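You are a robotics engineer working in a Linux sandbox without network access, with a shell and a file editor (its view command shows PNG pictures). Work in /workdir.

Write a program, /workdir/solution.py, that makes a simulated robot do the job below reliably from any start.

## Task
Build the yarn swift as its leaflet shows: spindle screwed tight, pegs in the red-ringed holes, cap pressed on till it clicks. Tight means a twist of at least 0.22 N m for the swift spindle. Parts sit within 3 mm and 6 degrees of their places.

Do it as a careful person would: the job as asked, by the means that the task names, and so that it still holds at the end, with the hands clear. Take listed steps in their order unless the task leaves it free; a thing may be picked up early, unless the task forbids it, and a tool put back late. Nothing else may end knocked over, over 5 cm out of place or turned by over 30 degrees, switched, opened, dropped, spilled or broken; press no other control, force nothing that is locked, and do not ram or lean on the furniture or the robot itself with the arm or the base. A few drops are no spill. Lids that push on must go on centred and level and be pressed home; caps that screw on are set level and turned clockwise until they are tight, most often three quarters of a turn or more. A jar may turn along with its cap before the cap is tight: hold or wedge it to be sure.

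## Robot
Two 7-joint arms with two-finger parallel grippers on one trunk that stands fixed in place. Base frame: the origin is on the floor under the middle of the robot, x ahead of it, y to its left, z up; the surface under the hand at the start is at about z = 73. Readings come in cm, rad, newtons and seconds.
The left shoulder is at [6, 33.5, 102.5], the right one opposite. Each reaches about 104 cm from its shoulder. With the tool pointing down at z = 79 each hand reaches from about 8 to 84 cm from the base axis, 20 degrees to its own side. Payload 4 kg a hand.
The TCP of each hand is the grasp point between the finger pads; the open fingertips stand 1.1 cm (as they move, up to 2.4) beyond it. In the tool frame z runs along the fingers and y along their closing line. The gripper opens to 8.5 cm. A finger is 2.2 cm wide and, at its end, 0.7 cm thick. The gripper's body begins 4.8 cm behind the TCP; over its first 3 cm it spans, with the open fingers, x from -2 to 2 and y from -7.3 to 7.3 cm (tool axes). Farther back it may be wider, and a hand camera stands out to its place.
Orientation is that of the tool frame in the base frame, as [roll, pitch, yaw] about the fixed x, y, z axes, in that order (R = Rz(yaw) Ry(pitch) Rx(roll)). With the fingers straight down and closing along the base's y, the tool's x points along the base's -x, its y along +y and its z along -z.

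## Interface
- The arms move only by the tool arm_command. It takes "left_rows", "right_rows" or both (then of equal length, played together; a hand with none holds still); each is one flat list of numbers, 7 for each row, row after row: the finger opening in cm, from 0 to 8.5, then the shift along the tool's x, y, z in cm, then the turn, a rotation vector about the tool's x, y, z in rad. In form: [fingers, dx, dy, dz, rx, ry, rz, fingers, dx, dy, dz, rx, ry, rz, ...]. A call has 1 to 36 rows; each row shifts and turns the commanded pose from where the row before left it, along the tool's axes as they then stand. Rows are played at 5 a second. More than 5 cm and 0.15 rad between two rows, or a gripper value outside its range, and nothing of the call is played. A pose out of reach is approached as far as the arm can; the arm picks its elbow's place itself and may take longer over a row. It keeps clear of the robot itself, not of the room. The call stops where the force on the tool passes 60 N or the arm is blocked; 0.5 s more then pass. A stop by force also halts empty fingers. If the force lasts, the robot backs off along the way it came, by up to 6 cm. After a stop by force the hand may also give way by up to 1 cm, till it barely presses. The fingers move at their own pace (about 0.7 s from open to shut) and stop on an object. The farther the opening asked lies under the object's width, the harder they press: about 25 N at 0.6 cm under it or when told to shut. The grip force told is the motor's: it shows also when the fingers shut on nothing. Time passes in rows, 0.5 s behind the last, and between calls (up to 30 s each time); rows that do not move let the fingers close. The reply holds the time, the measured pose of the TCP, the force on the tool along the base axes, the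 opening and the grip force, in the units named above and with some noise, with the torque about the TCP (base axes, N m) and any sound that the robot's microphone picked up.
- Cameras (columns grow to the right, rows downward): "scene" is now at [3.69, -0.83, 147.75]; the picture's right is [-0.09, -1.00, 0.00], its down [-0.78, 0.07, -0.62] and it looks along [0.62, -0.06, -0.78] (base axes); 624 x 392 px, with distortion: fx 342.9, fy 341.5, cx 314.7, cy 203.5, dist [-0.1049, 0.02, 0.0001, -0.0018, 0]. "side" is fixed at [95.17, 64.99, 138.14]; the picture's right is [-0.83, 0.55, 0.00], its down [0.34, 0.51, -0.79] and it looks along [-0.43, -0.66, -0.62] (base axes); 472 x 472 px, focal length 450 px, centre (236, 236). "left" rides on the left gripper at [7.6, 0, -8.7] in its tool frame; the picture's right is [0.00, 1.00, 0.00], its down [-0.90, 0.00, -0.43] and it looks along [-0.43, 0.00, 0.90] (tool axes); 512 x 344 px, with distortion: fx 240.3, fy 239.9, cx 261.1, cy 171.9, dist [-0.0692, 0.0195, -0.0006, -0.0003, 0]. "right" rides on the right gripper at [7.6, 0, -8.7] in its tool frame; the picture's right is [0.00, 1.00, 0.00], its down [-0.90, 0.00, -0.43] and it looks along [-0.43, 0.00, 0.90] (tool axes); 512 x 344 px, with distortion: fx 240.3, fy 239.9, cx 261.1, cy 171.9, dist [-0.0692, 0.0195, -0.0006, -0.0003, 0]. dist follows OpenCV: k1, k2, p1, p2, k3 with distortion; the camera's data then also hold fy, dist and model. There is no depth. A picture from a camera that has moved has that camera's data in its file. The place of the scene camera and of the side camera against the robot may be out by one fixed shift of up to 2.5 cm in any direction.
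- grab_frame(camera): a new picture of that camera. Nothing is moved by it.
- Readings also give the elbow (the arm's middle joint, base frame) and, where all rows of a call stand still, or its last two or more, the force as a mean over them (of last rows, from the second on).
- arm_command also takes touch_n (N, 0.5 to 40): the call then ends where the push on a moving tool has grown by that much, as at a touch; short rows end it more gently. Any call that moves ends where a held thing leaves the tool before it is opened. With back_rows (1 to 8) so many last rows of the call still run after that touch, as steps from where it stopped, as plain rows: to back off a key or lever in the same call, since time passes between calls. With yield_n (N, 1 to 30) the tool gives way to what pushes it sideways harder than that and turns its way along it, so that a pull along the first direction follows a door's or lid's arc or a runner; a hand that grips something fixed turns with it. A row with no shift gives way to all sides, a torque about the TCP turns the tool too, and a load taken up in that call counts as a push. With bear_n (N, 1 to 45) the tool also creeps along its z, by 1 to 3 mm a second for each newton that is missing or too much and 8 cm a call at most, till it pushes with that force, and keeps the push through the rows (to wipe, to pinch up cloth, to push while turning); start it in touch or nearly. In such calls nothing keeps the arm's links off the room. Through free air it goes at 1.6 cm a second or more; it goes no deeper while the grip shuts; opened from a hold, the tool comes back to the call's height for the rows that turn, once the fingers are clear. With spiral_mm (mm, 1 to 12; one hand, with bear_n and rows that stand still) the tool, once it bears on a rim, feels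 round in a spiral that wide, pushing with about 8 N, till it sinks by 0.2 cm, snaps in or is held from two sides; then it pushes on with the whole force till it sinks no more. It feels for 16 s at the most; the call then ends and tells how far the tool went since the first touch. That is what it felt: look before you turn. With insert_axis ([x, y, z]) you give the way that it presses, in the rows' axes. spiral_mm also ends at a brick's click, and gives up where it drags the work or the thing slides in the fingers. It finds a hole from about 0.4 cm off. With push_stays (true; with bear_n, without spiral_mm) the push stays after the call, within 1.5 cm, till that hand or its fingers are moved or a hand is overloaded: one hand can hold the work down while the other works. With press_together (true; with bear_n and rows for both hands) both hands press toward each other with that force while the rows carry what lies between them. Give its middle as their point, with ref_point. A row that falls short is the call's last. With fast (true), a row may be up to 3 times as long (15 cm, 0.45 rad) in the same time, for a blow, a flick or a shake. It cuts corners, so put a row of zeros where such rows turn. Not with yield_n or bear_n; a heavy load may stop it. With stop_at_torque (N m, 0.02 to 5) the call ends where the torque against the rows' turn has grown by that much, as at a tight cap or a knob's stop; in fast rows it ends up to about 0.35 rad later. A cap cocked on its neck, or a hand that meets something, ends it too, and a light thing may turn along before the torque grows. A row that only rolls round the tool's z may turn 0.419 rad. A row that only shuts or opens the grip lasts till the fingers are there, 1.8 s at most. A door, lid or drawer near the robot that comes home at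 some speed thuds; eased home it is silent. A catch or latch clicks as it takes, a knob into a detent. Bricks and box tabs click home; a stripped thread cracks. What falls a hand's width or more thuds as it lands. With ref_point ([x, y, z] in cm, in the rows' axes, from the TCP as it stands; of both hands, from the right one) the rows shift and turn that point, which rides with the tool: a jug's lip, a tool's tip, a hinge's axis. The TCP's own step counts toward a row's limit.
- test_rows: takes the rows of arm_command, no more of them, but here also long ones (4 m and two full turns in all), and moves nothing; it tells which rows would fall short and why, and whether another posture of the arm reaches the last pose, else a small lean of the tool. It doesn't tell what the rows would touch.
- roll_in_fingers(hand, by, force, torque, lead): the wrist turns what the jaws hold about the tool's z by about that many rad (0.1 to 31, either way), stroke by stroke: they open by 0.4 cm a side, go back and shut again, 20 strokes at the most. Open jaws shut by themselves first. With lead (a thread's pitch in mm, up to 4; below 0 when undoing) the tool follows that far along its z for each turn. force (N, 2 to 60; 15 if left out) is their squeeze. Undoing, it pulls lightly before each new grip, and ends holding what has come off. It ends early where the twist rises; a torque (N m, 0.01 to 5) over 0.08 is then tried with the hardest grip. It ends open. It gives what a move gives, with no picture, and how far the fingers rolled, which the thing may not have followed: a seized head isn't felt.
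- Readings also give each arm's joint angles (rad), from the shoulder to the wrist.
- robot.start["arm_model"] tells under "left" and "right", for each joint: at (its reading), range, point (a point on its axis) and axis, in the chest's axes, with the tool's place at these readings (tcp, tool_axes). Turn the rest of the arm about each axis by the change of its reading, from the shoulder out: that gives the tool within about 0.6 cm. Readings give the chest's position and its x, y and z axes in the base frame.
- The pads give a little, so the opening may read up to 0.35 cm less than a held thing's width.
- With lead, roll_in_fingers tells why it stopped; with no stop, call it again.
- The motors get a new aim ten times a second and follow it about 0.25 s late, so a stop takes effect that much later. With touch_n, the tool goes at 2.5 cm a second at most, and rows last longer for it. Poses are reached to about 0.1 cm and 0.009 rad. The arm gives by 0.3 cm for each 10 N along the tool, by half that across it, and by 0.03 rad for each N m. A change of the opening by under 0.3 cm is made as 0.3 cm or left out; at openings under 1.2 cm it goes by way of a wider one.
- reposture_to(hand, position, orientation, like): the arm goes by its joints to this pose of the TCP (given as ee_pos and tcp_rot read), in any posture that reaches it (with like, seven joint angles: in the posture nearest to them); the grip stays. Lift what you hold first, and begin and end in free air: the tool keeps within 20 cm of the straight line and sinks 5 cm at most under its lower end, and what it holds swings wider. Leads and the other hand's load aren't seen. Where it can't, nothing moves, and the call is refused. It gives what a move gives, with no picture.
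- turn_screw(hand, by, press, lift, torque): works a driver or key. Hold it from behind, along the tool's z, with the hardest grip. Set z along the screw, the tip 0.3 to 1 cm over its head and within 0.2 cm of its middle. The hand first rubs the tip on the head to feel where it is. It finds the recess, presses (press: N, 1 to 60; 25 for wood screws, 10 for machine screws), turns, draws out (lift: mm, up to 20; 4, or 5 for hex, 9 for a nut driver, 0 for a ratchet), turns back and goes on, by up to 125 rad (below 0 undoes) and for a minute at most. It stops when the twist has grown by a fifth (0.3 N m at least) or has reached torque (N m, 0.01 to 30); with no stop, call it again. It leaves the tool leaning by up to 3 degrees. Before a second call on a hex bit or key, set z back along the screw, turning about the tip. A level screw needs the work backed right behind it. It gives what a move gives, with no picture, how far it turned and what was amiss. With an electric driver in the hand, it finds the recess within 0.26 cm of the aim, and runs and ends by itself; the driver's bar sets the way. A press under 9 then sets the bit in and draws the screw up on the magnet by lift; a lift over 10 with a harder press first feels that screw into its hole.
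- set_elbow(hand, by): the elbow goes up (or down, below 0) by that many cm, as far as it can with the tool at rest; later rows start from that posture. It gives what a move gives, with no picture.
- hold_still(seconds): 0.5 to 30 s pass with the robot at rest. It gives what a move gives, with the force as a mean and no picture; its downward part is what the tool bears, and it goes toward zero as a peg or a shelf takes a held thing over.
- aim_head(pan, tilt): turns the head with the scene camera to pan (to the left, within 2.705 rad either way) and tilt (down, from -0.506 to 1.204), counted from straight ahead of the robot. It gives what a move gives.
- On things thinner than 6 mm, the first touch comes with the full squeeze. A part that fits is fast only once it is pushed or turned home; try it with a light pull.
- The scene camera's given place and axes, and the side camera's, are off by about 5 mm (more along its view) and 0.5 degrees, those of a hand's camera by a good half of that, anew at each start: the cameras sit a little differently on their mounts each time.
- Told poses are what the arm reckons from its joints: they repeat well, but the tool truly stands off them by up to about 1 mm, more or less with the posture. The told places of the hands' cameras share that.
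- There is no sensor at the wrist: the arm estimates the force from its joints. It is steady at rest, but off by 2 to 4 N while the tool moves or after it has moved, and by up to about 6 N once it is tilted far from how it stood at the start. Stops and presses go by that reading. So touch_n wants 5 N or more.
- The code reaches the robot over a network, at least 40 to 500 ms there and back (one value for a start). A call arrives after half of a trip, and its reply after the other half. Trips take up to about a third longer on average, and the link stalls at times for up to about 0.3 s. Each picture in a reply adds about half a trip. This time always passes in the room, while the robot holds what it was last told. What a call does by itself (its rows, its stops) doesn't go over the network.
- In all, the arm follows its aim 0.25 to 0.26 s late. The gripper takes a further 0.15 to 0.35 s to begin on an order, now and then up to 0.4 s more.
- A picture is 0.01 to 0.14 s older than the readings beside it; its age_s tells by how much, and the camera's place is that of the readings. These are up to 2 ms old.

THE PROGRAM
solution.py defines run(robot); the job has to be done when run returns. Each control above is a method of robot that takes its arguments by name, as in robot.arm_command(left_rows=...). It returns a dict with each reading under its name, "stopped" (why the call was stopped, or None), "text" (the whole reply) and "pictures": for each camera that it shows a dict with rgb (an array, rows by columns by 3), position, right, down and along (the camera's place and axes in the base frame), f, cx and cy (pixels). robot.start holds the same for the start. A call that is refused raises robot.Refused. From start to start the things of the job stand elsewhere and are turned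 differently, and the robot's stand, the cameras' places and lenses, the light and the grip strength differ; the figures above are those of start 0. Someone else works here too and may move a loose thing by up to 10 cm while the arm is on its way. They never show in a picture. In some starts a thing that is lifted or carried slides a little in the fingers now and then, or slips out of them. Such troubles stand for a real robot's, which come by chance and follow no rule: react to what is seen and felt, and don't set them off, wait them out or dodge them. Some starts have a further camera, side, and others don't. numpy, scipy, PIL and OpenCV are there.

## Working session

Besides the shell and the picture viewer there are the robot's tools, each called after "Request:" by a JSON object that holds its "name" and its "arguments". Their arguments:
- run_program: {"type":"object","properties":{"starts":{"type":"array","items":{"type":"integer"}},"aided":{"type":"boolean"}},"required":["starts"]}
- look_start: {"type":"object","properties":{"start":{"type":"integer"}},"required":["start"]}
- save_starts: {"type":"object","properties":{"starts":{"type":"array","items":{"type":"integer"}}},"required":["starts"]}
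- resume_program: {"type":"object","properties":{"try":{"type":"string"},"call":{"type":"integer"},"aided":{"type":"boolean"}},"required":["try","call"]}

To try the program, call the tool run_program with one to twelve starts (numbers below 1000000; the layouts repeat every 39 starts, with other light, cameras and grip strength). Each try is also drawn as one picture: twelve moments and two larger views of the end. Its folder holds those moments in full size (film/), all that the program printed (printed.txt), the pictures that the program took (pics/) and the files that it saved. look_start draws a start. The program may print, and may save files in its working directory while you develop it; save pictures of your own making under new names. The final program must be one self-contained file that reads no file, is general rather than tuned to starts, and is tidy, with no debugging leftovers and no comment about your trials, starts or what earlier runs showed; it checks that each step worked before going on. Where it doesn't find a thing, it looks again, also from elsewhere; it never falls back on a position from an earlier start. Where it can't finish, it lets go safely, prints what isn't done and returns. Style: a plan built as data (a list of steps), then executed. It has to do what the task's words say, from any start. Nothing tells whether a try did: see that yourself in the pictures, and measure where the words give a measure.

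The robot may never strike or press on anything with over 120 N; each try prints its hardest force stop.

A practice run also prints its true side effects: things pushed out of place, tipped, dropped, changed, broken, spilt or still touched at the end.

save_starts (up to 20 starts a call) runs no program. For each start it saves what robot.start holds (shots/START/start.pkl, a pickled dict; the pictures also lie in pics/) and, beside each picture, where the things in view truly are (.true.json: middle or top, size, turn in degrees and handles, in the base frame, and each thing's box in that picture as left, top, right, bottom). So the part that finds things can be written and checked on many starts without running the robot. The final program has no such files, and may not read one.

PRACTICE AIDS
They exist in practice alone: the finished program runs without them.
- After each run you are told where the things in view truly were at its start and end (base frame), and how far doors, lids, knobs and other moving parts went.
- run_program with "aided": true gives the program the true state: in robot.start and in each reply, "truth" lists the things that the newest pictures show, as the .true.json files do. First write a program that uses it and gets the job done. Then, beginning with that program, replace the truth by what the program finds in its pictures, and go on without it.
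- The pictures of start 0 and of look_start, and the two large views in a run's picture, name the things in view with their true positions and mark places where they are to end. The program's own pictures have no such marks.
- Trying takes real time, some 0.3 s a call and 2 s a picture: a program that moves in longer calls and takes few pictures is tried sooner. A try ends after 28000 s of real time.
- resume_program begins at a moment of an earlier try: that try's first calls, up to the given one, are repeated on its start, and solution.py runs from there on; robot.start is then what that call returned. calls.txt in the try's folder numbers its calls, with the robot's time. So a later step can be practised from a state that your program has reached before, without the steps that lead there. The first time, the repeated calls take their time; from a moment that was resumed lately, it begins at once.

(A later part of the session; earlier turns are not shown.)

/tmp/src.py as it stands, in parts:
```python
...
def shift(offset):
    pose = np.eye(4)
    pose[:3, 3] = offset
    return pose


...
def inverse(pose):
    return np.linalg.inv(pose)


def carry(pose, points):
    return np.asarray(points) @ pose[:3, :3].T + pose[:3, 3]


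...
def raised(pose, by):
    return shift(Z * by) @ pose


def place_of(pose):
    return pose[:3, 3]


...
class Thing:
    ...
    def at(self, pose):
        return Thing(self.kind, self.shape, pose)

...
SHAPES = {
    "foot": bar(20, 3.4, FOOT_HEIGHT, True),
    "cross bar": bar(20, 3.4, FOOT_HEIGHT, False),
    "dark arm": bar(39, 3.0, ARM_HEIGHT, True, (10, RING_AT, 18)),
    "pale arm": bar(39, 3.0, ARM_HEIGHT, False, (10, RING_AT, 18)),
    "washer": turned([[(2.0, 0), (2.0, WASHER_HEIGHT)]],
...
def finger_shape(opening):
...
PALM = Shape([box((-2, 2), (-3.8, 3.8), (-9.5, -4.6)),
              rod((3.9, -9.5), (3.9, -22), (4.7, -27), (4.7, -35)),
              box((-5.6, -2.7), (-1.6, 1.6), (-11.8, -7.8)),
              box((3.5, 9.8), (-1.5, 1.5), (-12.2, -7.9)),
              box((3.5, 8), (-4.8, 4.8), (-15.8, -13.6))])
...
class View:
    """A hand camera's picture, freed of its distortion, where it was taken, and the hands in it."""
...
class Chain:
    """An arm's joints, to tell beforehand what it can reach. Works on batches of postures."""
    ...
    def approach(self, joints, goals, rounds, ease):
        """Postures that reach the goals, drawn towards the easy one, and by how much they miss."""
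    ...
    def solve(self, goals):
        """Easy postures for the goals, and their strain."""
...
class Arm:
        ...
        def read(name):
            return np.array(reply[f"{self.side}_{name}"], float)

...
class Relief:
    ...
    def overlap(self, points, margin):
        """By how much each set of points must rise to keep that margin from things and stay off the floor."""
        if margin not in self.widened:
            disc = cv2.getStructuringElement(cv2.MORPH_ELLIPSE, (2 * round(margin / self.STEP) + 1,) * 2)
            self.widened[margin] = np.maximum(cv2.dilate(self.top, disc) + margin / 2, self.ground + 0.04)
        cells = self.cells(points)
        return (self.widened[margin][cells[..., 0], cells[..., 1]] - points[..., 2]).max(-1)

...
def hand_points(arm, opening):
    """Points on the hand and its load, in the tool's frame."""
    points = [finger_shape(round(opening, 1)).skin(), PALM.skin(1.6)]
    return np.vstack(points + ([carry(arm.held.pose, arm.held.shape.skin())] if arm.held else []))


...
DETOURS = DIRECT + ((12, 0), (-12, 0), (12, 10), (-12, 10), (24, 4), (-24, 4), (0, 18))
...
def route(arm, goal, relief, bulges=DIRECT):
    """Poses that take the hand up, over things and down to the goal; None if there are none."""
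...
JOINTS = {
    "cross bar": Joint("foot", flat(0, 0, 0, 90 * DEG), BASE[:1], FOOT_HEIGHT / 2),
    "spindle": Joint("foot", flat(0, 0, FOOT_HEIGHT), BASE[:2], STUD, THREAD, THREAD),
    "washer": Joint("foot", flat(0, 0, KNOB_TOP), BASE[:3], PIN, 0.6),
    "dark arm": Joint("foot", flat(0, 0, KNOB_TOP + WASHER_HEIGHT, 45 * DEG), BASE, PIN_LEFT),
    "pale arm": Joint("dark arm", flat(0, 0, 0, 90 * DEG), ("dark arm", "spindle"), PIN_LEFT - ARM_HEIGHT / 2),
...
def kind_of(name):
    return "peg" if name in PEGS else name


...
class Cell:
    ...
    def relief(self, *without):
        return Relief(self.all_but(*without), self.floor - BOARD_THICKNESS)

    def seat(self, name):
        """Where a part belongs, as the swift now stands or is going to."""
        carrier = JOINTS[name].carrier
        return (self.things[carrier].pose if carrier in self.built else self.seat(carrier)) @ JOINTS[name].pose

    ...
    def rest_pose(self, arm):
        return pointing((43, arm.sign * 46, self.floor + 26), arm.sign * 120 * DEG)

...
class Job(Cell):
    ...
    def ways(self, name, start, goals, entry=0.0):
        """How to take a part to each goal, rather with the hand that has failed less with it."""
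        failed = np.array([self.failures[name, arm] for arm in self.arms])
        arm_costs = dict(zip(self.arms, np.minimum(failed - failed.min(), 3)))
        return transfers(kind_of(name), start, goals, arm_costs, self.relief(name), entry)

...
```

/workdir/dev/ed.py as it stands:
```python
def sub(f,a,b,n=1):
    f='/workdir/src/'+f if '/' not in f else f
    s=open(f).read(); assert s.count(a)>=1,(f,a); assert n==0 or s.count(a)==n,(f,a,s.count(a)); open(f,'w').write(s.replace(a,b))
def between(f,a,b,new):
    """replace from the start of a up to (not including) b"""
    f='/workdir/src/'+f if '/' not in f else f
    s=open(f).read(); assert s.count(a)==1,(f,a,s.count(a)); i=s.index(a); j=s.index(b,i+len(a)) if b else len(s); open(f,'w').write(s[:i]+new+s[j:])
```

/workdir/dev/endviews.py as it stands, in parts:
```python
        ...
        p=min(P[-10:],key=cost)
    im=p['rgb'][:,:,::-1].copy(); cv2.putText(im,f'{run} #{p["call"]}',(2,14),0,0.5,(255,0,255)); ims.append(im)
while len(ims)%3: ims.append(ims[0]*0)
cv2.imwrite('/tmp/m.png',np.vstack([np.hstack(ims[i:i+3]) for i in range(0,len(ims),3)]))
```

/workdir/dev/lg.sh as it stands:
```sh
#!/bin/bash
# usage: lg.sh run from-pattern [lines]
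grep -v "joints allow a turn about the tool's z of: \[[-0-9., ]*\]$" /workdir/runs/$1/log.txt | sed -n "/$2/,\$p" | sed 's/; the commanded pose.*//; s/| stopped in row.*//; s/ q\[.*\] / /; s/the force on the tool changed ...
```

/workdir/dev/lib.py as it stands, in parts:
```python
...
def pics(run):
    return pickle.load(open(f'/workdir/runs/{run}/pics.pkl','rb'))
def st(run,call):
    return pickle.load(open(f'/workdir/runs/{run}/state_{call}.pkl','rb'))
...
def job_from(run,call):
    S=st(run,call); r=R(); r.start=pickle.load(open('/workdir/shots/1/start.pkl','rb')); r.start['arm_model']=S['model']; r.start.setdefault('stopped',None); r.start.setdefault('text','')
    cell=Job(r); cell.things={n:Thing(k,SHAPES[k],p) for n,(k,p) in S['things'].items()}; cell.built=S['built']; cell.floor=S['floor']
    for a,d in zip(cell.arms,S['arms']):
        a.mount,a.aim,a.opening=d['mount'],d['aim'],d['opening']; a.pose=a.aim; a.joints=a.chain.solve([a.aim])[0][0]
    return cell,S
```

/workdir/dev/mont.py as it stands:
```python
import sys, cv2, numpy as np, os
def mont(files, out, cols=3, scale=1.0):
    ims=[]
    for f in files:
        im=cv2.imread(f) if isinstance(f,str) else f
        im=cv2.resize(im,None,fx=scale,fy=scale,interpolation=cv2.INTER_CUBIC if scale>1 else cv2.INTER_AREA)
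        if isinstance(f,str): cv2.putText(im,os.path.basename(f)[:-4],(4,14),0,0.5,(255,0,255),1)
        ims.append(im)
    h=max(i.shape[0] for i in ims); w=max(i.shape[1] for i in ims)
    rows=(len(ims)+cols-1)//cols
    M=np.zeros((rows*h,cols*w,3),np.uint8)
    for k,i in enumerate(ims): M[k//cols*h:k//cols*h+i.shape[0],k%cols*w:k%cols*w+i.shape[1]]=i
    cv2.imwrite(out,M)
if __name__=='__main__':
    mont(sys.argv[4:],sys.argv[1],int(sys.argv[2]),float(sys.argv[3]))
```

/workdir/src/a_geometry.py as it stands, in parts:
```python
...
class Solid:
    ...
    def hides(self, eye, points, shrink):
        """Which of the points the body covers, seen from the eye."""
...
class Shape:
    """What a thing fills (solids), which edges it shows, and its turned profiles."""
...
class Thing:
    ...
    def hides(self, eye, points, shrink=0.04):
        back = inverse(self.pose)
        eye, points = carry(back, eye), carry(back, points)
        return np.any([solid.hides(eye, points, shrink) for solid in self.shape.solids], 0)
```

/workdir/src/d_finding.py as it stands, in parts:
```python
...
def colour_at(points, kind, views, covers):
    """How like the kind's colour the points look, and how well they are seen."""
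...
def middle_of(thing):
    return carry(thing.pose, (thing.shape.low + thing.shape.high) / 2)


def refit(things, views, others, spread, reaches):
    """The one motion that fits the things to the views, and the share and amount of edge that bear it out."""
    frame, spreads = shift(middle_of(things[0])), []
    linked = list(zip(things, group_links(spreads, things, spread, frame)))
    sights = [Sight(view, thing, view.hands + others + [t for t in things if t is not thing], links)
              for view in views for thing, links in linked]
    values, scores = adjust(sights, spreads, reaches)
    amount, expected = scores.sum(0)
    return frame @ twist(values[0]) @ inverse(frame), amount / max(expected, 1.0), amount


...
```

```bash
cd /workdir && grep -A28 "SETBACK in travel: the right hand has no free" runs/023_start41/log.txt | grep -v "joints allow\|^      \|look\|fit[0-9]" | cut -c1-200 | head -30; grep "^pick peg\|^=== " runs/023_start41/log.txt; grep "#7[0-6] t\|#68 t" runs/023_start49/log.txt | cut -c1-200; cat > /tmp/t.py <<'EOF'
exec(open('/workdir/dev/lib.py').read())
run='023_start41'
calls=sorted(int(f.split('_')[-1][:-4]) for f in glob.glob(f'runs/{run}/state_*.pkl')); print(calls)
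cell,S=job_from(run,max(c for c in calls if c<166))
name='peg 1'
way=cell.ways(name,cell.things[name].pose,[cell.seat(name)],JOINTS[name].entry)[0]
arm=way.arm; print(arm.side,way.cost, place_of(way.goal))
spin,grip=way.hold
arm.held=cell.things.pop(name).at(inverse(grip)); arm.held_name=name; arm.width=1.76; arm.opening=1.0
goal=raised(way.goal@grip,2.8); print(goal, arm.chain.solve([goal]))
for a in cell.arms:
    a.aim=a.pose=cell.rest_pose(a); a.joints=a.chain.solve([a.aim])[0][0]
rel=cell.relief(); pts=hand_points(arm,1.8)
print('overlap',rel.overlap(carry(goal,pts)[None],1.6), route(arm,goal,rel,DETOURS) is not None)
EOF
python3 /tmp/t.py
```

```text
  SETBACK in travel: the right hand has no free way
  SETBACK in fit: the right hand has no free way
recover peg 1
search  
watch left   
  #173 t548.5 arm_com l n21  p[54.44, 4.03, 97.77] w8.52 F[2.0, 2.8, -1.0] M[-0.12, 0.07, -0.41] q[0.4, 0.4, -0.4, 1.8, 0.9, 0.7, 1.7] 
find_again foot 
locate foot 
find_again dark arm 
locate dark arm 
put_down right
fit peg 1
travel right 
park left
  #175 t554.3 arm_com l n21  p[42.86, 45.96, 99.84] w8.52 F[0.8, 0.9, -1.1] M[0.08, -0.14, 0.0] q[-0.4, 0.2, -0.0, 1.7, 0.0, 1.2, 1.4] 
  #176 t558.9 arm_com r n19  p[51.77, 14.33, 91.62] w1.76 F[-0.5, 1.4, 1.9] M[-0.24, -0.14, -0.09] q[0.7, 1.0, -0.3, 0.7, 0.2, 1.5, 0.1] 
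watch left 
  #177 t562.9 arm_com l n12  p[46.37, 24.15, 83.7] w8.52 F[1.4, 4.8, -2.3] M[-0.73, -0.03, -0.64] q[-1.1, 1.1, -1.1, 2.3, -1.1, -0.0, 2.6] 
lower right  
compare peg 1     
line_up right   
  #180 t565.1 arm_com r n3  p[51.87, 14.34, 90.69] w1.76 F[0.7, 0.4, 1.3] M[-0.1, -0.17, 0.0]  
  #181 t566.2 arm_com r n2  p[51.88, 14.36, 90.61] w1.76 F[0.4, 0.6, 0.9] M[-0.11, -0.2, -0.1]  
--
  SETBACK in travel: the right hand has no free way
  SETBACK in fit: the right hand has no free way
recover peg 4
search  
watch left   
  #247 t686.8 arm_com l n21  p[54.53, 4.08, 97.96] w8.52 F[2.8, 3.6, -0.7] M[-0.24, 0.23, -0.42] q[0.0, 0.7, -1.2, 1.7, 1.4, 1.2, 1.5] 
=== look_round parts at call 13
=== set_out foot at call 34
=== fit cross bar at call 54
=== fit spindle at call 88
=== tighten spindle at call 106
=== fit washer at call 129
=== fit dark arm at call 149
=== dropped pale arm at call 159
=== fit pale arm at call 164
pick peg 1 [right cost 0.0 open 4.0]
=== fit peg 1 at call 191
pick peg 2 [right cost 0.2 open 4.0]
=== fit peg 2 at call 213
pick peg 3 [right cost 0.0 open 4.0]
=== fit peg 3 at call 238
pick peg 4 [right cost 0.9 open 4.0]
=== fit peg 4 at call 261
=== dropped cap at call 271
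=== gave up at call 284
  #68 t160.3 arm_com r n13  p[64.97, -4.83, 82.15] w6.44 F[1.4, -1.5, 1.1] M[-0.02, 0.13, 0.0] q[0.3, 1.4, -0.7, 0.3, 0.5, 1.8, 1.0] 
  #70 t161.7 arm_com r n1  p[64.97, -4.83, 82.16] w7.92 F[1.5, -1.6, 0.9] M[0.01, 0.17, 0.02]  
  #71 t163.5 arm_com r n6  p[64.87, -4.83, 87.14] w7.92 F[1.4, -0.8, 0.3] M[0.02, 0.3, -0.14]  
  #72 t171.0 arm_com l n12  p[59.76, 9.8, 85.61] w8.51 F[-0.3, 0.0, 0.5] M[0.31, 0.01, -0.27] q[-0.4, 0.9, -0.6, 1.7, -0.6, 0.5, 1.8] 
  #74 t174.5 arm_com r n5  p[64.85, -4.86, 87.47] w8.51 F[2.5, -0.4, -1.8] M[-0.12, 0.44, -0.25]  
  #75 t179.1 arm_com l n15  p[42.93, 45.97, 99.67] w6.41 F[0.5, -1.0, -0.5] M[0.42, 0.0, -0.17] q[-0.4, 0.3, -0.1, 1.7, 0.0, 1.2, 1.4] 
  #76 t180.9 arm_com r n5  p[64.79, -4.99, 88.25] w8.51 F[0.2, 0.7, -0.6] M[-0.25, 0.05, -0.04]  
[13, 34, 54, 88, 106, 129, 149, 159, 164, 191, 213, 238, 261, 271, 284]
right 0.019096900491426032 [51.758 14.334 81.252]
[[ 0.722  0.692 -0.    51.758]
 [ 0.692 -0.722 -0.    14.334]
 [-0.     0.    -1.    91.702]
 [ 0.     0.     0.     1.   ]] (array([[ 0.602,  1.049, -0.708,  0.707,  0.6  ,  1.522, -0.275]]), array([0.]))
overlap [-0.6] True
```

```bash
cd /workdir && cat >> /tmp/t.py <<'EOF'
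print(arm.chain.low, arm.chain.high)
rng=np.random.default_rng(0)
def can_follow(self, joints, poses):
    joints = joints[None]
    for pose in poses[::2] + poses[-1:]:
        joints, miss = self.approach(joints, pose[None], 3, 0.1)
        beyond = np.maximum(self.low - joints, joints - self.high)[0]
        if miss[0] > 1.0 or (beyond > [0, 0, 0, 0, 0, 0.05, 0.3]).any():
            print('   fail',place_of(pose).round(1),miss.round(1),joints.round(1)); return False
    print('ok', max(p[2,3] for p in poses), joints.round(1)); return True
Chain.can_follow=can_follow
arm.joints=np.array([-0.5, 0.3, -0.2, 1.7, 0.0, 1.2, 1.3]); arm.joints=arm.chain.approach(arm.joints[None],arm.aim[None],5,0)[0][0]
for k in range(3):
    g=shift(rng.normal(size=3)*[.5,.5,0])@goal
    print(route(arm,g,rel,DETOURS) is not None)
EOF
python3 /tmp/t.py | tail -32; grep "#16[5-9] t\|#17[0-2] t" runs/023_start41/log.txt | cut -c1-200
```

```text
[13, 34, 54, 88, 106, 129, 149, 159, 164, 191, 213, 238, 261, 271, 284]
right 0.019096900491426032 [51.758 14.334 81.252]
[[ 0.722  0.692 -0.    51.758]
 [ 0.692 -0.722 -0.    14.334]
 [-0.     0.    -1.    91.702]
 [ 0.     0.     0.     1.   ]] (array([[ 0.602,  1.049, -0.708,  0.707,  0.6  ,  1.522, -0.275]]), array([0.]))
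overlap [-0.6] True
[-3.054 -2.199 -3.054  0.035 -3.054 -2.042 -3.054] [3.054 2.199 3.054 2.531 3.054 2.042 3.054]
ok 99.85229083378509 [[ 0.7  1.  -0.5  0.7  0.4  1.5 -0.2]]
True
ok 99.85229083378509 [[ 0.7  1.  -0.5  0.7  0.4  1.5 -0.2]]
True
ok 99.85229083378509 [[ 0.7  1.  -0.5  0.7  0.4  1.5 -0.2]]
True
  #165 t526.4 arm_com r n10  p[61.8, -16.68, 88.05] w4.08 F[-0.9, 1.4, 1.5] M[-0.21, -0.18, -0.08] q[0.2, 0.8, -0.1, 1.2, 0.1, 1.1, 0.4] 
  #167 t527.9 arm_com r n2  p[61.68, -16.74, 87.15] w4.08 F[1.1, 0.5, 1.5] M[0.03, 0.03, 0.01]  
  #168 t530.6 arm_com r n10 {'touch_n': 8} p[61.61, -16.68, 83.11] w4.04 F[1.0, -0.3, 4.4] M[-0.1, 0.16, 0.04] q[0.2, 0.8, -0.1, 1.3, 0.1, 1.0, 0.4] 
  #169 t532.5 arm_com r n1  p[61.62, -16.67, 83.14] w1.8 F[0.9, -0.1, 4.5] M[-0.13, 0.14, 0.05]  
  #170 t534.2 arm_com r n5  p[61.68, -16.69, 86.16] w1.76 F[0.3, -0.2, 1.5] M[0.04, -0.08, -0.28]  
  #171 t537.7 arm_com l n13  p[42.96, 45.94, 99.92] w8.52 F[0.8, 0.7, -0.4] M[0.01, 0.15, -0.06] q[-0.4, 0.2, -0.0, 1.7, 0.0, 1.2, 1.4] 
  #172 t542.1 arm_com r n14  p[42.92, -46.01, 99.76] w1.76 F[0.3, 1.8, 2.7] M[-0.27, -0.04, -0.24] q[-0.5, 0.3, -0.2, 1.7, 0.0, 1.2, 1.3] 
```

```bash
cd /workdir && cat > dev/show.py <<'EOF'
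exec(open('/workdir/dev/lib.py').read())
ims=[]
for spec in sys.argv[1:]:
    run,*calls=spec.split(':'); P=pics(run)
    for c in calls:
        p=[p for p in P if p['call']>=int(c)][0]
        im=p['rgb'][:,:,::-1].copy(); cv2.putText(im,f'{run} #{p["call"]}',(2,14),0,0.5,(255,0,255)); ims.append(im)
while len(ims)%3: ims.append(ims[0]*0)
cv2.imwrite('/tmp/m.png',np.vstack([np.hstack(ims[i:i+3]) for i in range(0,len(ims),3)]))
EOF
python3 dev/show.py 023_start49:62:69:73 023_start47:170:173:177; dev/lg.sh 023_start47 "^DROP" 60 | grep -v "^find_again\|^locate\|^compare\|^turns\|fit[0-9]" | cut -c1-150
```

```text
DROP peg 1 [0.5  0.79]
  #167 t541.1 r n1  p[65.84, -8.47, 92.32] w3.04 F[-0.5, 2.2, -0.3] M[-0.28, -0.11, 0.18]  
  #168 t542.6 r n1  p[65.84, -8.47, 92.32] w1.04 F[-0.4, 2.4, -0.2] M[-0.3, -0.11, 0.18]  
     > right joints allow a turn about the tool's z of: [4.887, -1.571] | heard: thud
=== dropped peg 1 at call 168
  SETBACK in fit: dropped
recover peg 1
  #169 t543.9 l n1  p[42.99, 45.99, 99.85] w5.57 F[-0.1, -0.5, 0.2] M[-0.08, 0.18, 0.04]  
  #170 t545.2 r n1  p[65.84, -8.47, 92.32] w2.53 F[-0.4, 2.3, -0.2] M[-0.29, -0.11, 0.17]  
  #171 t547.0 r n6  p[65.84, -8.44, 97.33] w2.53 F[-0.6, 0.9, -0.2] M[-0.14, -0.22, -0.13]  
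search  
watch right   
  #172 t551.1 r n10  p[65.57, -6.4, 94.04] w8.48 F[-1.6, 0.7, 0.5] M[-0.02, -0.17, 0.13] 
fit peg 1
set_aside peg 1 
  SETBACK in set_aside: no hand can take the peg 1 as it lies
  SETBACK in fit: no hand can take the peg 1 as it lies
recover peg 1
  #174 t555.0 l n1  p[42.98, 46.0, 99.86] w7.04 F[0.1, -0.7, 0.3] M[-0.04, 0.19, 0.07]  
  #175 t556.9 r n6  p[65.52, -6.36, 99.06] w8.48 F[-0.8, 1.2, 0.7] M[-0.12, -0.13, 0.12]  
search  
watch right   
  #176 t559.4 r n8  p[70.31, -13.24, 93.78] w8.48 F[-1.1, 0.4, 2.8] M[0.08, -0.01, 0.16]  
watch left   
  #178 t563.6 l n13  p[51.18, 17.55, 83.45] w8.51 F[0.1, -2.2, -0.2] M[0.28, 0.06, -0.04] 
fit peg 1
set_aside peg 1 
  SETBACK in set_aside: no hand can take the peg 1 as it lies
  SETBACK in fit: no hand can take the peg 1 as it lies
=== gave up at call 179
      foot       [55.56  0.75 73.84]  -90.4
      cross bar  [55.56  0.75 73.84]  -0.4
      spindle    [55.56  0.75 75.84]  -90.4
      washer     [55.56  0.75 79.24]  -90.4
      dark arm   [55.56  0.75 79.64]  -45.7
      pale arm   [55.56  0.75 79.64]  44.3
      peg 1      [ 73.72 -19.56  74.74] [-0.53  0.85  0.  ] 124.0
give_up left
park left
  #180 t569.4 l n13  p[42.97, 46.04, 99.78] w8.51 F[0.9, -0.5, 0.9] M[-0.07, 0.23, 0.02] 
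give_up right
```

View /tmp/m.png

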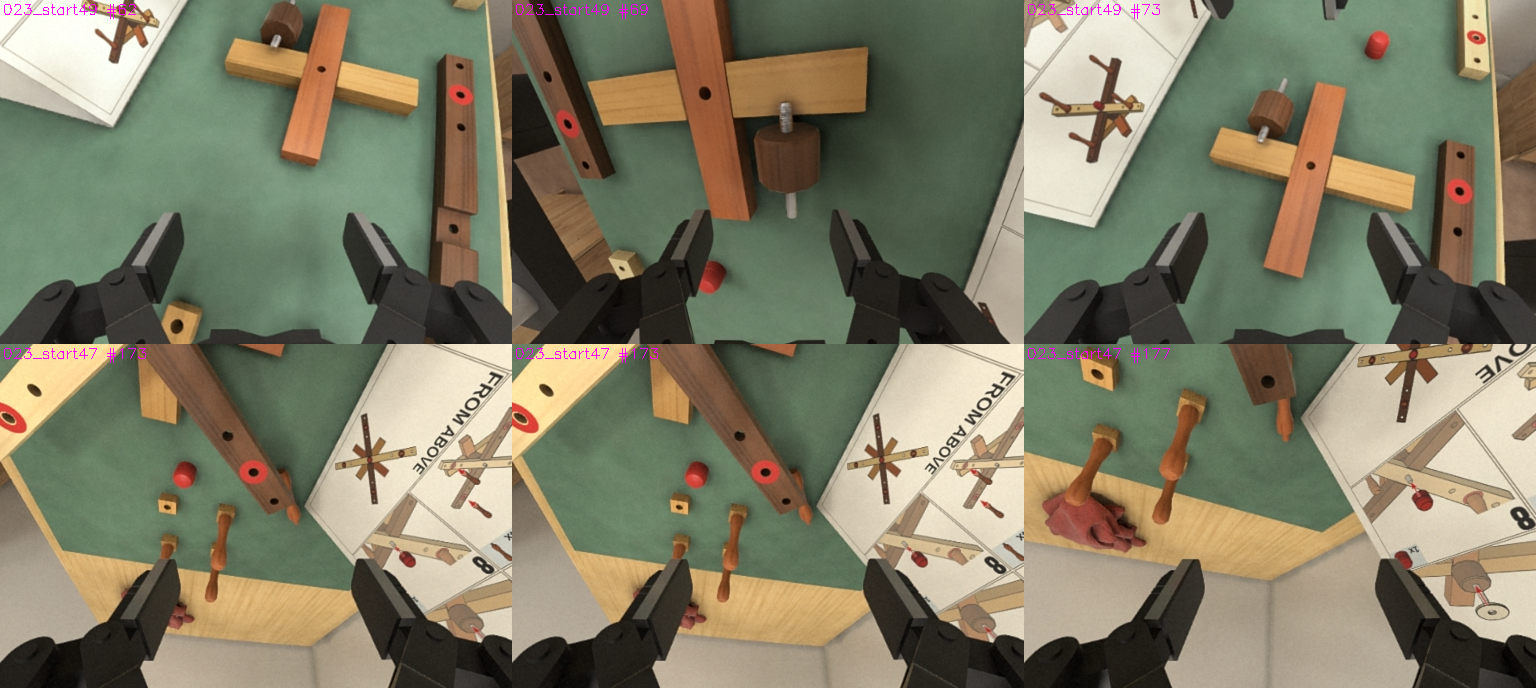

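```bash
cd /workdir && cat > /tmp/e.py <<'EOF'
exec(open('/workdir/dev/ed.py').read())
sub('a_geometry.py','''        return np.any([solid.hides(eye, points, shrink) for solid in self.shape.solids], 0)
''','''        return np.any([solid.hides(eye, points, shrink) for solid in self.shape.solids], 0)

    def skin(self, spacing=0.9):
        return carry(self.pose, self.shape.skin(spacing))


def pieces(things):
    """Each solid of the things, as a thing of its own."""
    return [Thing(thing.kind, Shape([solid]), thing.pose) for thing in things for solid in thing.shape.solids]


def higher_than(height, things):
    return [piece for piece in pieces(things) if carry(piece.pose, piece.shape.solids[0].corners)[:, 2].max() > height]
''')
sub('d_finding.py','''def refit(things,''','''def colour_shares(things, kind, views, others):
    """How much each of some things of one shape shows the colour of that kind."""
    skins = np.array([0.7 * thing.skin() + 0.3 * middle_of(thing) for thing in things])
    like, seen = colour_at(skins, kind, views, higher_than(skins[..., 2].max(1).mean(), others))
    return (like * seen).mean(1) / np.maximum(seen.mean(1), 0.4)


def refit(things,''')
EOF
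python3 /tmp/e.py
cat > dev/seat_colour.py <<'EOF'
exec(open('/workdir/dev/lib.py').read())
from collections import defaultdict
out=defaultdict(list)
for pat in sys.argv[1:]:
  for d in sorted(glob.glob('/workdir/runs/'+pat+'*')):
    if not os.path.exists(d+'/pics.pkl'): continue
    run=os.path.basename(d); P=pics(run)
    for m in re.finditer(r'\n=== (fit|tighten|press) ([a-z0-9 ]+) at call (\d+)',open(d+'/log.txt').read()):
        name,call=m[2],int(m[3]); S=st(run,call); things={n:Thing(k,SHAPES[k],p) for n,(k,p) in S['things'].items()}
        ps=[p for p in P if call-2<p['call']<=call]; views=[]
        if not ps: continue
        for p in ps:
            v=View(p,S['arms'][p['cam']=='right']['mount'],[]); views.append(v)
        hands=[[Thing('fingers',finger_shape(round(S['arms'][k]['opening'],1)),S['arms'][k]['aim']),Thing('palm',PALM,S['arms'][k]['aim'])] for k in (0,1)]
        for v,p in zip(views,ps):
            k=int(p['cam']=='right'); v.hands=hands[k][:1]+hands[1-k]
        c=colour_shares([things[name]],kind_of(name),views,[t for n,t in things.items() if n!=name])[0]
        out[kind_of(name)].append((round(float(c),2),run[:3]+'_'+run[9:],len(ps)))
for k,v in out.items(): print(k,len(v),'median',np.median([x[0] for x in v]),sorted(v)[:8])
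EOF
OMP_NUM_THREADS=1 python3 dev/seat_colour.py 017 018 022 023
```

```text
cross bar 37 median 0.61 [(0.33, '017_10', 2), (0.33, '018_10', 2), (0.36, '022_21', 2), (0.4, '023_49', 2), (0.46, '018_1', 2), (0.48, '022_1', 2), (0.48, '022_26', 2), (0.5, '018_21', 2)]
spindle 66 median 0.41 [(0.21, '018_18', 2), (0.23, '023_42', 2), (0.24, '023_47', 2), (0.28, '018_21', 2), (0.29, '018_18', 2), (0.29, '018_20', 2), (0.29, '022_1', 2), (0.3, '022_21', 2)]
washer 33 median 0.59 [(0.0, '023_43', 1), (0.0, '023_45', 1), (0.0, '023_46', 1), (0.32, '018_13', 2), (0.36, '017_9', 2), (0.37, '018_21', 2), (0.39, '022_21', 2), (0.45, '022_70', 2)]
dark arm 29 median 0.45 [(0.33, '022_74', 2), (0.38, '017_14', 2), (0.41, '017_16', 2), (0.41, '022_67', 2), (0.41, '023_44', 2), (0.41, '023_47', 2), (0.43, '017_15', 2), (0.43, '017_9', 2)]
pale arm 26 median 0.645 [(0.47, '018_18', 2), (0.51, '018_16', 2), (0.51, '023_41', 1), (0.53, '018_24', 2), (0.56, '023_47', 2), (0.57, '018_20', 2), (0.58, '022_73', 2), (0.58, '022_74', 2)]
peg 100 median 0.75 [(0.43, '023_48', 2), (0.45, '022_1', 2), (0.52, '023_41', 2), (0.61, '017_9', 2), (0.62, '017_15', 2), (0.63, '022_75', 2), (0.65, '018_13', 2), (0.65, '022_74', 2)]
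cap 48 median 0.6 [(0.4, '017_14', 2), (0.46, '018_10', 2), (0.46, '018_10', 2), (0.46, '022_67', 2), (0.46, '022_67', 2), (0.48, '018_25', 2), (0.49, '018_16', 2), (0.5, '017_14', 2)]
```

```bash
cd /workdir && wc -l src/*.py && cat src/a_geometry.py src/b_kit.py
```

```text
  233 src/a_geometry.py
  116 src/b_kit.py
  201 src/c_vision.py
  230 src/d_finding.py
  212 src/e_arm.py
  260 src/f_planning.py
  436 src/g_cell.py
  311 src/h_job.py
   57 src/i_plan.py
 2056 total
"""Builds the yarn swift of the leaflet with two arms and their hand cameras.

Lengths are in cm and poses are 4 x 4 matrices in the robot's base frame. Parts are
found by their colour, measured by fitting their edges, and measured again in the
fingers before they are mated. PLAN, at the end of the file, lists the steps.
"""
import re
from collections import Counter, namedtuple
from contextlib import suppress
from functools import lru_cache
from itertools import islice, product

import cv2
import numpy as np
from scipy.ndimage import maximum_filter1d
from scipy.spatial import ConvexHull, cKDTree
from scipy.spatial.transform import Rotation

X, Y, Z = np.eye(3)
DEG = np.pi / 180


class Setback(Exception):
    """Something did not go as expected; the step looks again and starts over."""


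# ---------------------------------------------------------------- poses

def shift(offset):
    pose = np.eye(4)
    pose[:3, 3] = offset
    return pose


def turn(vector):
    pose = np.eye(4)
    pose[:3, :3] = Rotation.from_rotvec(np.asarray(vector, float)).as_matrix()
    return pose


def flat(x, y, z, yaw=0.0):
    return shift([x, y, z]) @ turn(Z * yaw)


def twist(six):
    return shift(six[:3]) @ turn(six[3:])


def inverse(pose):
    return np.linalg.inv(pose)


def carry(pose, points):
    return np.asarray(points) @ pose[:3, :3].T + pose[:3, 3]


def carry_each(poses, points):
    return points @ np.swapaxes(poses[..., :3, :3], -1, -2) + poses[..., None, :3, 3]


def raised(pose, by):
    return shift(Z * by) @ pose


def place_of(pose):
    return pose[:3, 3]


def yaw_of(pose):
    return np.arctan2(pose[1, 0], pose[0, 0])


def rotation_vector(matrix):
    return Rotation.from_matrix(matrix[..., :3, :3]).as_rotvec()


def wrap(angle, period=2 * np.pi):
    return (angle + period / 2) % period - period / 2


def length(vectors):
    return np.linalg.norm(vectors, axis=-1)


def unit(vectors):
    return vectors / np.maximum(length(vectors), 1e-9)[..., None]


def circle(radius, z=0.0, count=24, x=0.0):
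    angles = np.arange(count) * 2 * np.pi / count
    return np.c_[x + radius * np.cos(angles), radius * np.sin(angles), np.full(count, z)]


def lattice(*axes):
    return np.stack(np.meshgrid(*axes, indexing="ij"), -1).reshape(-1, len(axes))


# ---------------------------------------------------------------- shapes

class Solid:
    """A convex body, given by its corners."""

    def __init__(self, corners):
        self.corners = np.asarray(corners, float)
        self.hull = ConvexHull(self.corners)
        self.planes = np.unique(self.hull.equations.round(4), axis=0)
        self.low, self.high = self.corners.min(0), self.corners.max(0)

    def distance(self, points):
        return (points @ self.planes[:, :3].T + self.planes[:, 3]).max(-1)

    def hides(self, eye, points, shrink):
        """Which of the points the body covers, seen from the eye."""
        near = eye @ self.planes[:, :3].T + self.planes[:, 3] + shrink
        far = points @ self.planes[:, :3].T + self.planes[:, 3] + shrink
        cut = near / np.where(np.abs(near - far) < 1e-9, 1e-9, near - far)
        enter = np.where(near > 0, np.where(far > 0, 2, cut), 0).max(1)
        leave = np.where((near <= 0) & (far > 0), cut, 1).min(1)
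        return enter < leave

    def skin(self, spacing):
        """Points spread over the surface."""
        points = []
        for a, b, c in self.corners[self.hull.simplices]:
            n = int(max(length(b - a), length(c - a), length(c - b)) / spacing * 2) + 1
            u, v = lattice(range(n + 1), range(n + 1)).T / n
            points.append((a + u[:, None] * (b - a) + v[:, None] * (c - a))[u + v <= 1.001])
        points = np.vstack(points)
        _, first = np.unique(np.round(points / spacing), axis=0, return_index=True)
        return np.vstack([self.corners, points[first]])


def box(xs, ys, zs):
    return Solid(lattice(xs, ys, zs))


def rod(*rings, count=12):
    """A turned body through (radius, height) rings."""
    return Solid(np.vstack([circle(r, z, count) for r, z in rings]))


def line(a, b, weight=1.0):
    """Samples of a straight edge: point, tangent and weight in each row."""
    a, b = np.asarray(a, float), np.asarray(b, float)
    count = max(2, int(length(b - a) / 0.25))
    inset = min(0.15 / length(b - a), 0.35)
    points = a + np.linspace(inset, 1 - inset, count)[:, None] * (b - a)
    return np.c_[points, np.tile(unit(b - a), (count, 1)), np.full(count, weight)]


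def hoop(radius, z, x=0.0, weight=1.0):
    points = circle(radius, z, int(12 + radius * 16), x)
    return np.c_[points, unit(np.cross(Z, points - [x, 0, z])), np.full(len(points), weight)]


def bend(below, ring, above):
    """The hoop where two flanks of a turned body meet, with the normals of both in each row."""
    rows = hoop(*ring)
    outward = unit(rows[:, :3] * [1, 1, 0])
    return np.hstack([rows] + [outward * dz - Z * dr for dr, dz in np.diff([below, ring, above], axis=0)])


def outline(corners, weight=1.0):
    return np.vstack([line(a, b, weight) for a, b in zip(corners, np.roll(corners, -1, 0))])


class Shape:
    """What a thing fills (solids), which edges it shows, and its turned profiles."""

    def __init__(self, solids, edges=(), profiles=()):
        self.solids = solids
        self.edges = np.vstack([np.empty((0, 7)), *edges])
        self.low = np.min([s.low for s in solids], 0)
        self.high = np.max([s.high for s in solids], 0)
        flanks = [line([r0, 0, z0], [r1, 0, z1]) for profile in profiles
                  for (r0, z0), (r1, z1) in zip(profile, profile[1:])]
        self.flanks = np.vstack([np.empty((0, 7)), *flanks])
        bends = [bend(*rings) for profile in profiles for rings in zip(profile, profile[1:], profile[2:])]
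        self.bends = np.vstack([np.empty((0, 13)), *bends])

    @lru_cache(None)
    def skin(self, spacing=0.9):
        return np.vstack([solid.skin(spacing) for solid in self.solids])

    def distance(self, points, reach=4.0):
        result = np.full(len(points), reach)
        for solid in self.solids:
            near = ((points > solid.low - reach) & (points < solid.high + reach)).all(1)
            if near.any():
                result[near] = np.minimum(result[near], solid.distance(points[near]))
        return result

    def contours(self, eye):
        """The fixed edges, and the outline of what is turned, as it is seen from the eye."""
        r, _, z, dr, _, dz, weight = self.flanks.T
        cosine = (r + dr * (eye[2] - z) / dz) / max(np.hypot(eye[0], eye[1]), 1e-6)
        seen = np.abs(cosine) < 0.95
        facing = (self.bends[:, 7:].reshape(-1, 2, 3) * (eye - self.bends[:, None, :3])).sum(2)
        rows = [self.edges, self.bends[facing.prod(1) < 0, :7]]
        for side in (1, -1):
            angle = np.arctan2(eye[1], eye[0]) + side * np.arccos(np.clip(cosine, -1, 1))
            c, s = np.cos(angle), np.sin(angle)
            rows.append(np.c_[r * c, r * s, z, dr * c, dr * s, dz, weight][seen])
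        return np.vstack(rows)


class Thing:
    def __init__(self, kind, shape, pose):
        self.kind, self.shape, self.pose = kind, shape, pose

    def at(self, pose):
        return Thing(self.kind, self.shape, pose)

    def distance(self, points):
        return self.shape.distance(carry(inverse(self.pose), points))

    def hides(self, eye, points, shrink=0.04):
        back = inverse(self.pose)
        eye, points = carry(back, eye), carry(back, points)
        return np.any([solid.hides(eye, points, shrink) for solid in self.shape.solids], 0)

    def skin(self, spacing=0.9):
        return carry(self.pose, self.shape.skin(spacing))


def pieces(things):
    """Each solid of the things, as a thing of its own."""
    return [Thing(thing.kind, Shape([solid]), thing.pose) for thing in things for solid in thing.shape.solids]


def higher_than(height, things):
    return [piece for piece in pieces(things) if carry(piece.pose, piece.shape.solids[0].corners)[:, 2].max() > height]


# ---------------------------------------------------------------- the kit
# Bars lie along their x with the origin in the middle of the underside. Turned parts
# stand along their z with the origin on the face that they rest on when fitted.

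BARS = ("dark arm", "pale arm", "foot", "cross bar")
BORE = 0.425
FOOT_HEIGHT, ARM_HEIGHT, WASHER_HEIGHT, CAP_HEIGHT = 2.0, 1.6, 0.4, 2.6
KNOB_HEIGHT, STUD, PIN, PIN_RADIUS = 3.4, 1.8, 3.4, 0.39
PIN_TOP = KNOB_HEIGHT + PIN
TENON, TENON_RADIUS, PEG_HEIGHT, RING_AT = 1.4, 0.36, 8.2, 14.0
SURFACE_GUESS, BOARD_THICKNESS = 73.0, 0.9


def bar(span, width, height, notch_up, holes=()):
    """A bar with a half-lap notch and a bore in its middle."""
    x, y, notch, middle = span / 2, width / 2, width / 2 + 0.04, height / 2
    back, face = (0, height) if notch_up else (height, 0)
    solids = [box((-x, -notch), (-y, y), (0, height)), box((notch, x), (-y, y), (0, height)),
              box((-notch - 0.2, notch + 0.2), (-y, y), (back, middle))]
    side = [(-x, back), (x, back), (x, face), (notch, face), (notch, middle),
            (-notch, middle), (-notch, face), (-x, face)]
    edges = [outline([(a, s * y, z) for a, z in side], 0.5) for s in (1, -1)]
    edges += [line((a, -y, z), (a, y, z)) for a, z in side]
    edges.append(hoop(BORE, middle if notch_up else height, weight=2.0))
    for a in (s * hole for hole in holes for s in (1, -1)):
        edges += [hoop(r, height, a, 2.0) for r in ((BORE, 1.25) if abs(a) == RING_AT else (BORE,))]
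    edges = np.vstack(edges)
    return Shape(solids, [edges[edges[:, 2] > 0.1]])


def turned(profiles, hoops):
    solids = [rod(a, b) for profile in profiles for a, b in zip(profile, profile[1:])]
    return Shape(solids, [hoop(*ring) for ring in hoops], profiles)


KNOB_PROFILE = [(1.87, 0), (2.03, 0.18), (2.03, KNOB_HEIGHT - 0.18), (1.84, KNOB_HEIGHT)]
PEG_PROFILE = [(0.88, 0), (0.89, 0.8), (0.63, 2.9), (0.62, 4.6), (0.89, 6.6), (0.88, 7.6), (0.55, PEG_HEIGHT)]
SHAPES = {
    "foot": bar(20, 3.4, FOOT_HEIGHT, True),
    "cross bar": bar(20, 3.4, FOOT_HEIGHT, False),
    "dark arm": bar(39, 3.0, ARM_HEIGHT, True, (10, RING_AT, 18)),
    "pale arm": bar(39, 3.0, ARM_HEIGHT, False, (10, RING_AT, 18)),
    "washer": turned([[(2.0, 0), (2.0, WASHER_HEIGHT)]],
                     [(1.99, WASHER_HEIGHT - 0.03), (2.0, 0), (0.48, WASHER_HEIGHT, 0, 2.0)]),
    "spindle": turned([[(PIN_RADIUS, -STUD), (PIN_RADIUS, 0)], KNOB_PROFILE,
                       [(PIN_RADIUS, KNOB_HEIGHT), (PIN_RADIUS, PIN_TOP - 0.18), (0.25, PIN_TOP)]],
                      [KNOB_PROFILE[0], KNOB_PROFILE[-1], (0.35, -STUD), (0.25, PIN_TOP)]),
    "peg": turned([[(TENON_RADIUS, -TENON), (TENON_RADIUS, 0)], PEG_PROFILE],
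                  [(0.87, 0), (0.3, -TENON), (0.55, PEG_HEIGHT, 0, 0.5)]),
    "cap": turned([[(1.28, 0), (1.28, 1.97), (1.0, 2.45)]], [(1.27, 0), (1.0, 2.45), (BORE, 0, 0, 2.0)]),
}
# Radius and middle height of the body that a turned part lies on.
BODIES = {"spindle": (2.05, KNOB_HEIGHT / 2), "peg": (0.9, PEG_HEIGHT / 2), "cap": (1.3, CAP_HEIGHT / 2)}

# The work board has its origin in the middle of its top, with x pointing away from the robot.
BOARD_HALF = np.array([29.0, 43.0])
BOARD_CORNERS = np.c_[BOARD_HALF * [(1, 1), (-1, 1), (-1, -1), (1, -1)], np.zeros(4)]
PEG_SOCKETS = lattice((-9.0, -1.0), (-25.0, -34.0))
SPINDLE_SOCKET, WASHER_POST = np.array([-4.0, 35.0]), np.array([-14.0, 35.0])
SOCKET_HEIGHT, POST_HEIGHT = 1.6, 0.8


def block(x, y, half, height):
    return box((x - half, x + half), (y - half, y + half), (0, height))


def board_shape():
    solids = [block(*at, 1.25, SOCKET_HEIGHT) for at in PEG_SOCKETS]
    solids += [block(*SPINDLE_SOCKET, 1.2, 2.0), block(*WASHER_POST, 1.0, POST_HEIGHT)]
    return Shape(solids, [outline(BOARD_CORNERS)[::4]])


SHAPES["board"] = board_shape()
SHAPES["leaflet"] = Shape([Solid([(x, y, z) for x, z in ((-9.8, 0), (9.7, 0), (4.4, 26.6), (3.0, 26.6))
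                                  for y in (-21, 21)])])
LEAFLET_AT = np.array([19.0, 0, 0])


# ---------------------------------------------------------------- the hand

FULL_OPENING = 8.5
CAMERA = np.array([[0, -0.9028, -0.4301, 7.6], [1, 0, 0, 0], [0, -0.4301, 0.9028, -8.65], [0, 0, 0, 1]])


def fingertip(opening):
    """How far the fingertips stand beyond the TCP."""
    return np.sqrt(5.7 ** 2 - (opening / 2 - 0.55) ** 2) - 3.24


@lru_cache(None)
def finger_shape(opening):
    y, tip = opening / 2, fingertip(opening)
    solids = []
    for s in (1, -1):
        solids.append(box((-1.1, 1.1), (s * y, s * (y + 0.75)), (tip - 3.75, tip)))
        solids.append(box((-0.8, 0.8), (s * (y + 0.7), s * (y + 1.4)), (tip - 4, tip - 0.6)))
        solids.append(box((-1.4, 1.4), (s * y, s * (y + 3)), (tip - 5.4, tip - 3.75)))
        elbow = -6.0 - 0.35 * opening
        solids.append(Solid([(x, s * a, z) for x in (-1.95, 1.95) for a, z in (
            (y + 0.1, tip - 4), (y + 3, tip - 4.2), (6.5, elbow + 0.8), (6.2, elbow - 0.8), (0.8, -8))]))
    return Shape(solids)


PAD_EDGES = [((-1.1, 4.24, -2.5), (-1.1, 4.24, 0.5)), ((-0.6, 4.25, 1.07), (0.6, 4.25, 1.07)),
             ((1.0, 4.3, 0.81), (1.0, 4.9, 0.81)), ((1.1, 4.37, -2.5), (1.1, 4.37, 0.4)),
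             ((1.1, 4.4, -2.7), (1.1, 4.9, -2.7)), ((1.1, 4.88, -2.5), (1.1, 4.88, 0.4))]
OPEN_PADS = Shape([box((-1, 1), (-1, 1), (-20, -18))],
                  [line(np.multiply(a, (1, s, 1)), np.multiply(b, (1, s, 1)), 3.0)
                   for a, b in PAD_EDGES for s in (1, -1)])
PALM = Shape([box((-2, 2), (-3.8, 3.8), (-9.5, -4.6)),
              rod((3.9, -9.5), (3.9, -22), (4.7, -27), (4.7, -35)),
              box((-5.6, -2.7), (-1.6, 1.6), (-11.8, -7.8)),
              box((3.5, 9.8), (-1.5, 1.5), (-12.2, -7.9)),
              box((3.5, 8), (-4.8, 4.8), (-15.8, -13.6))])
```

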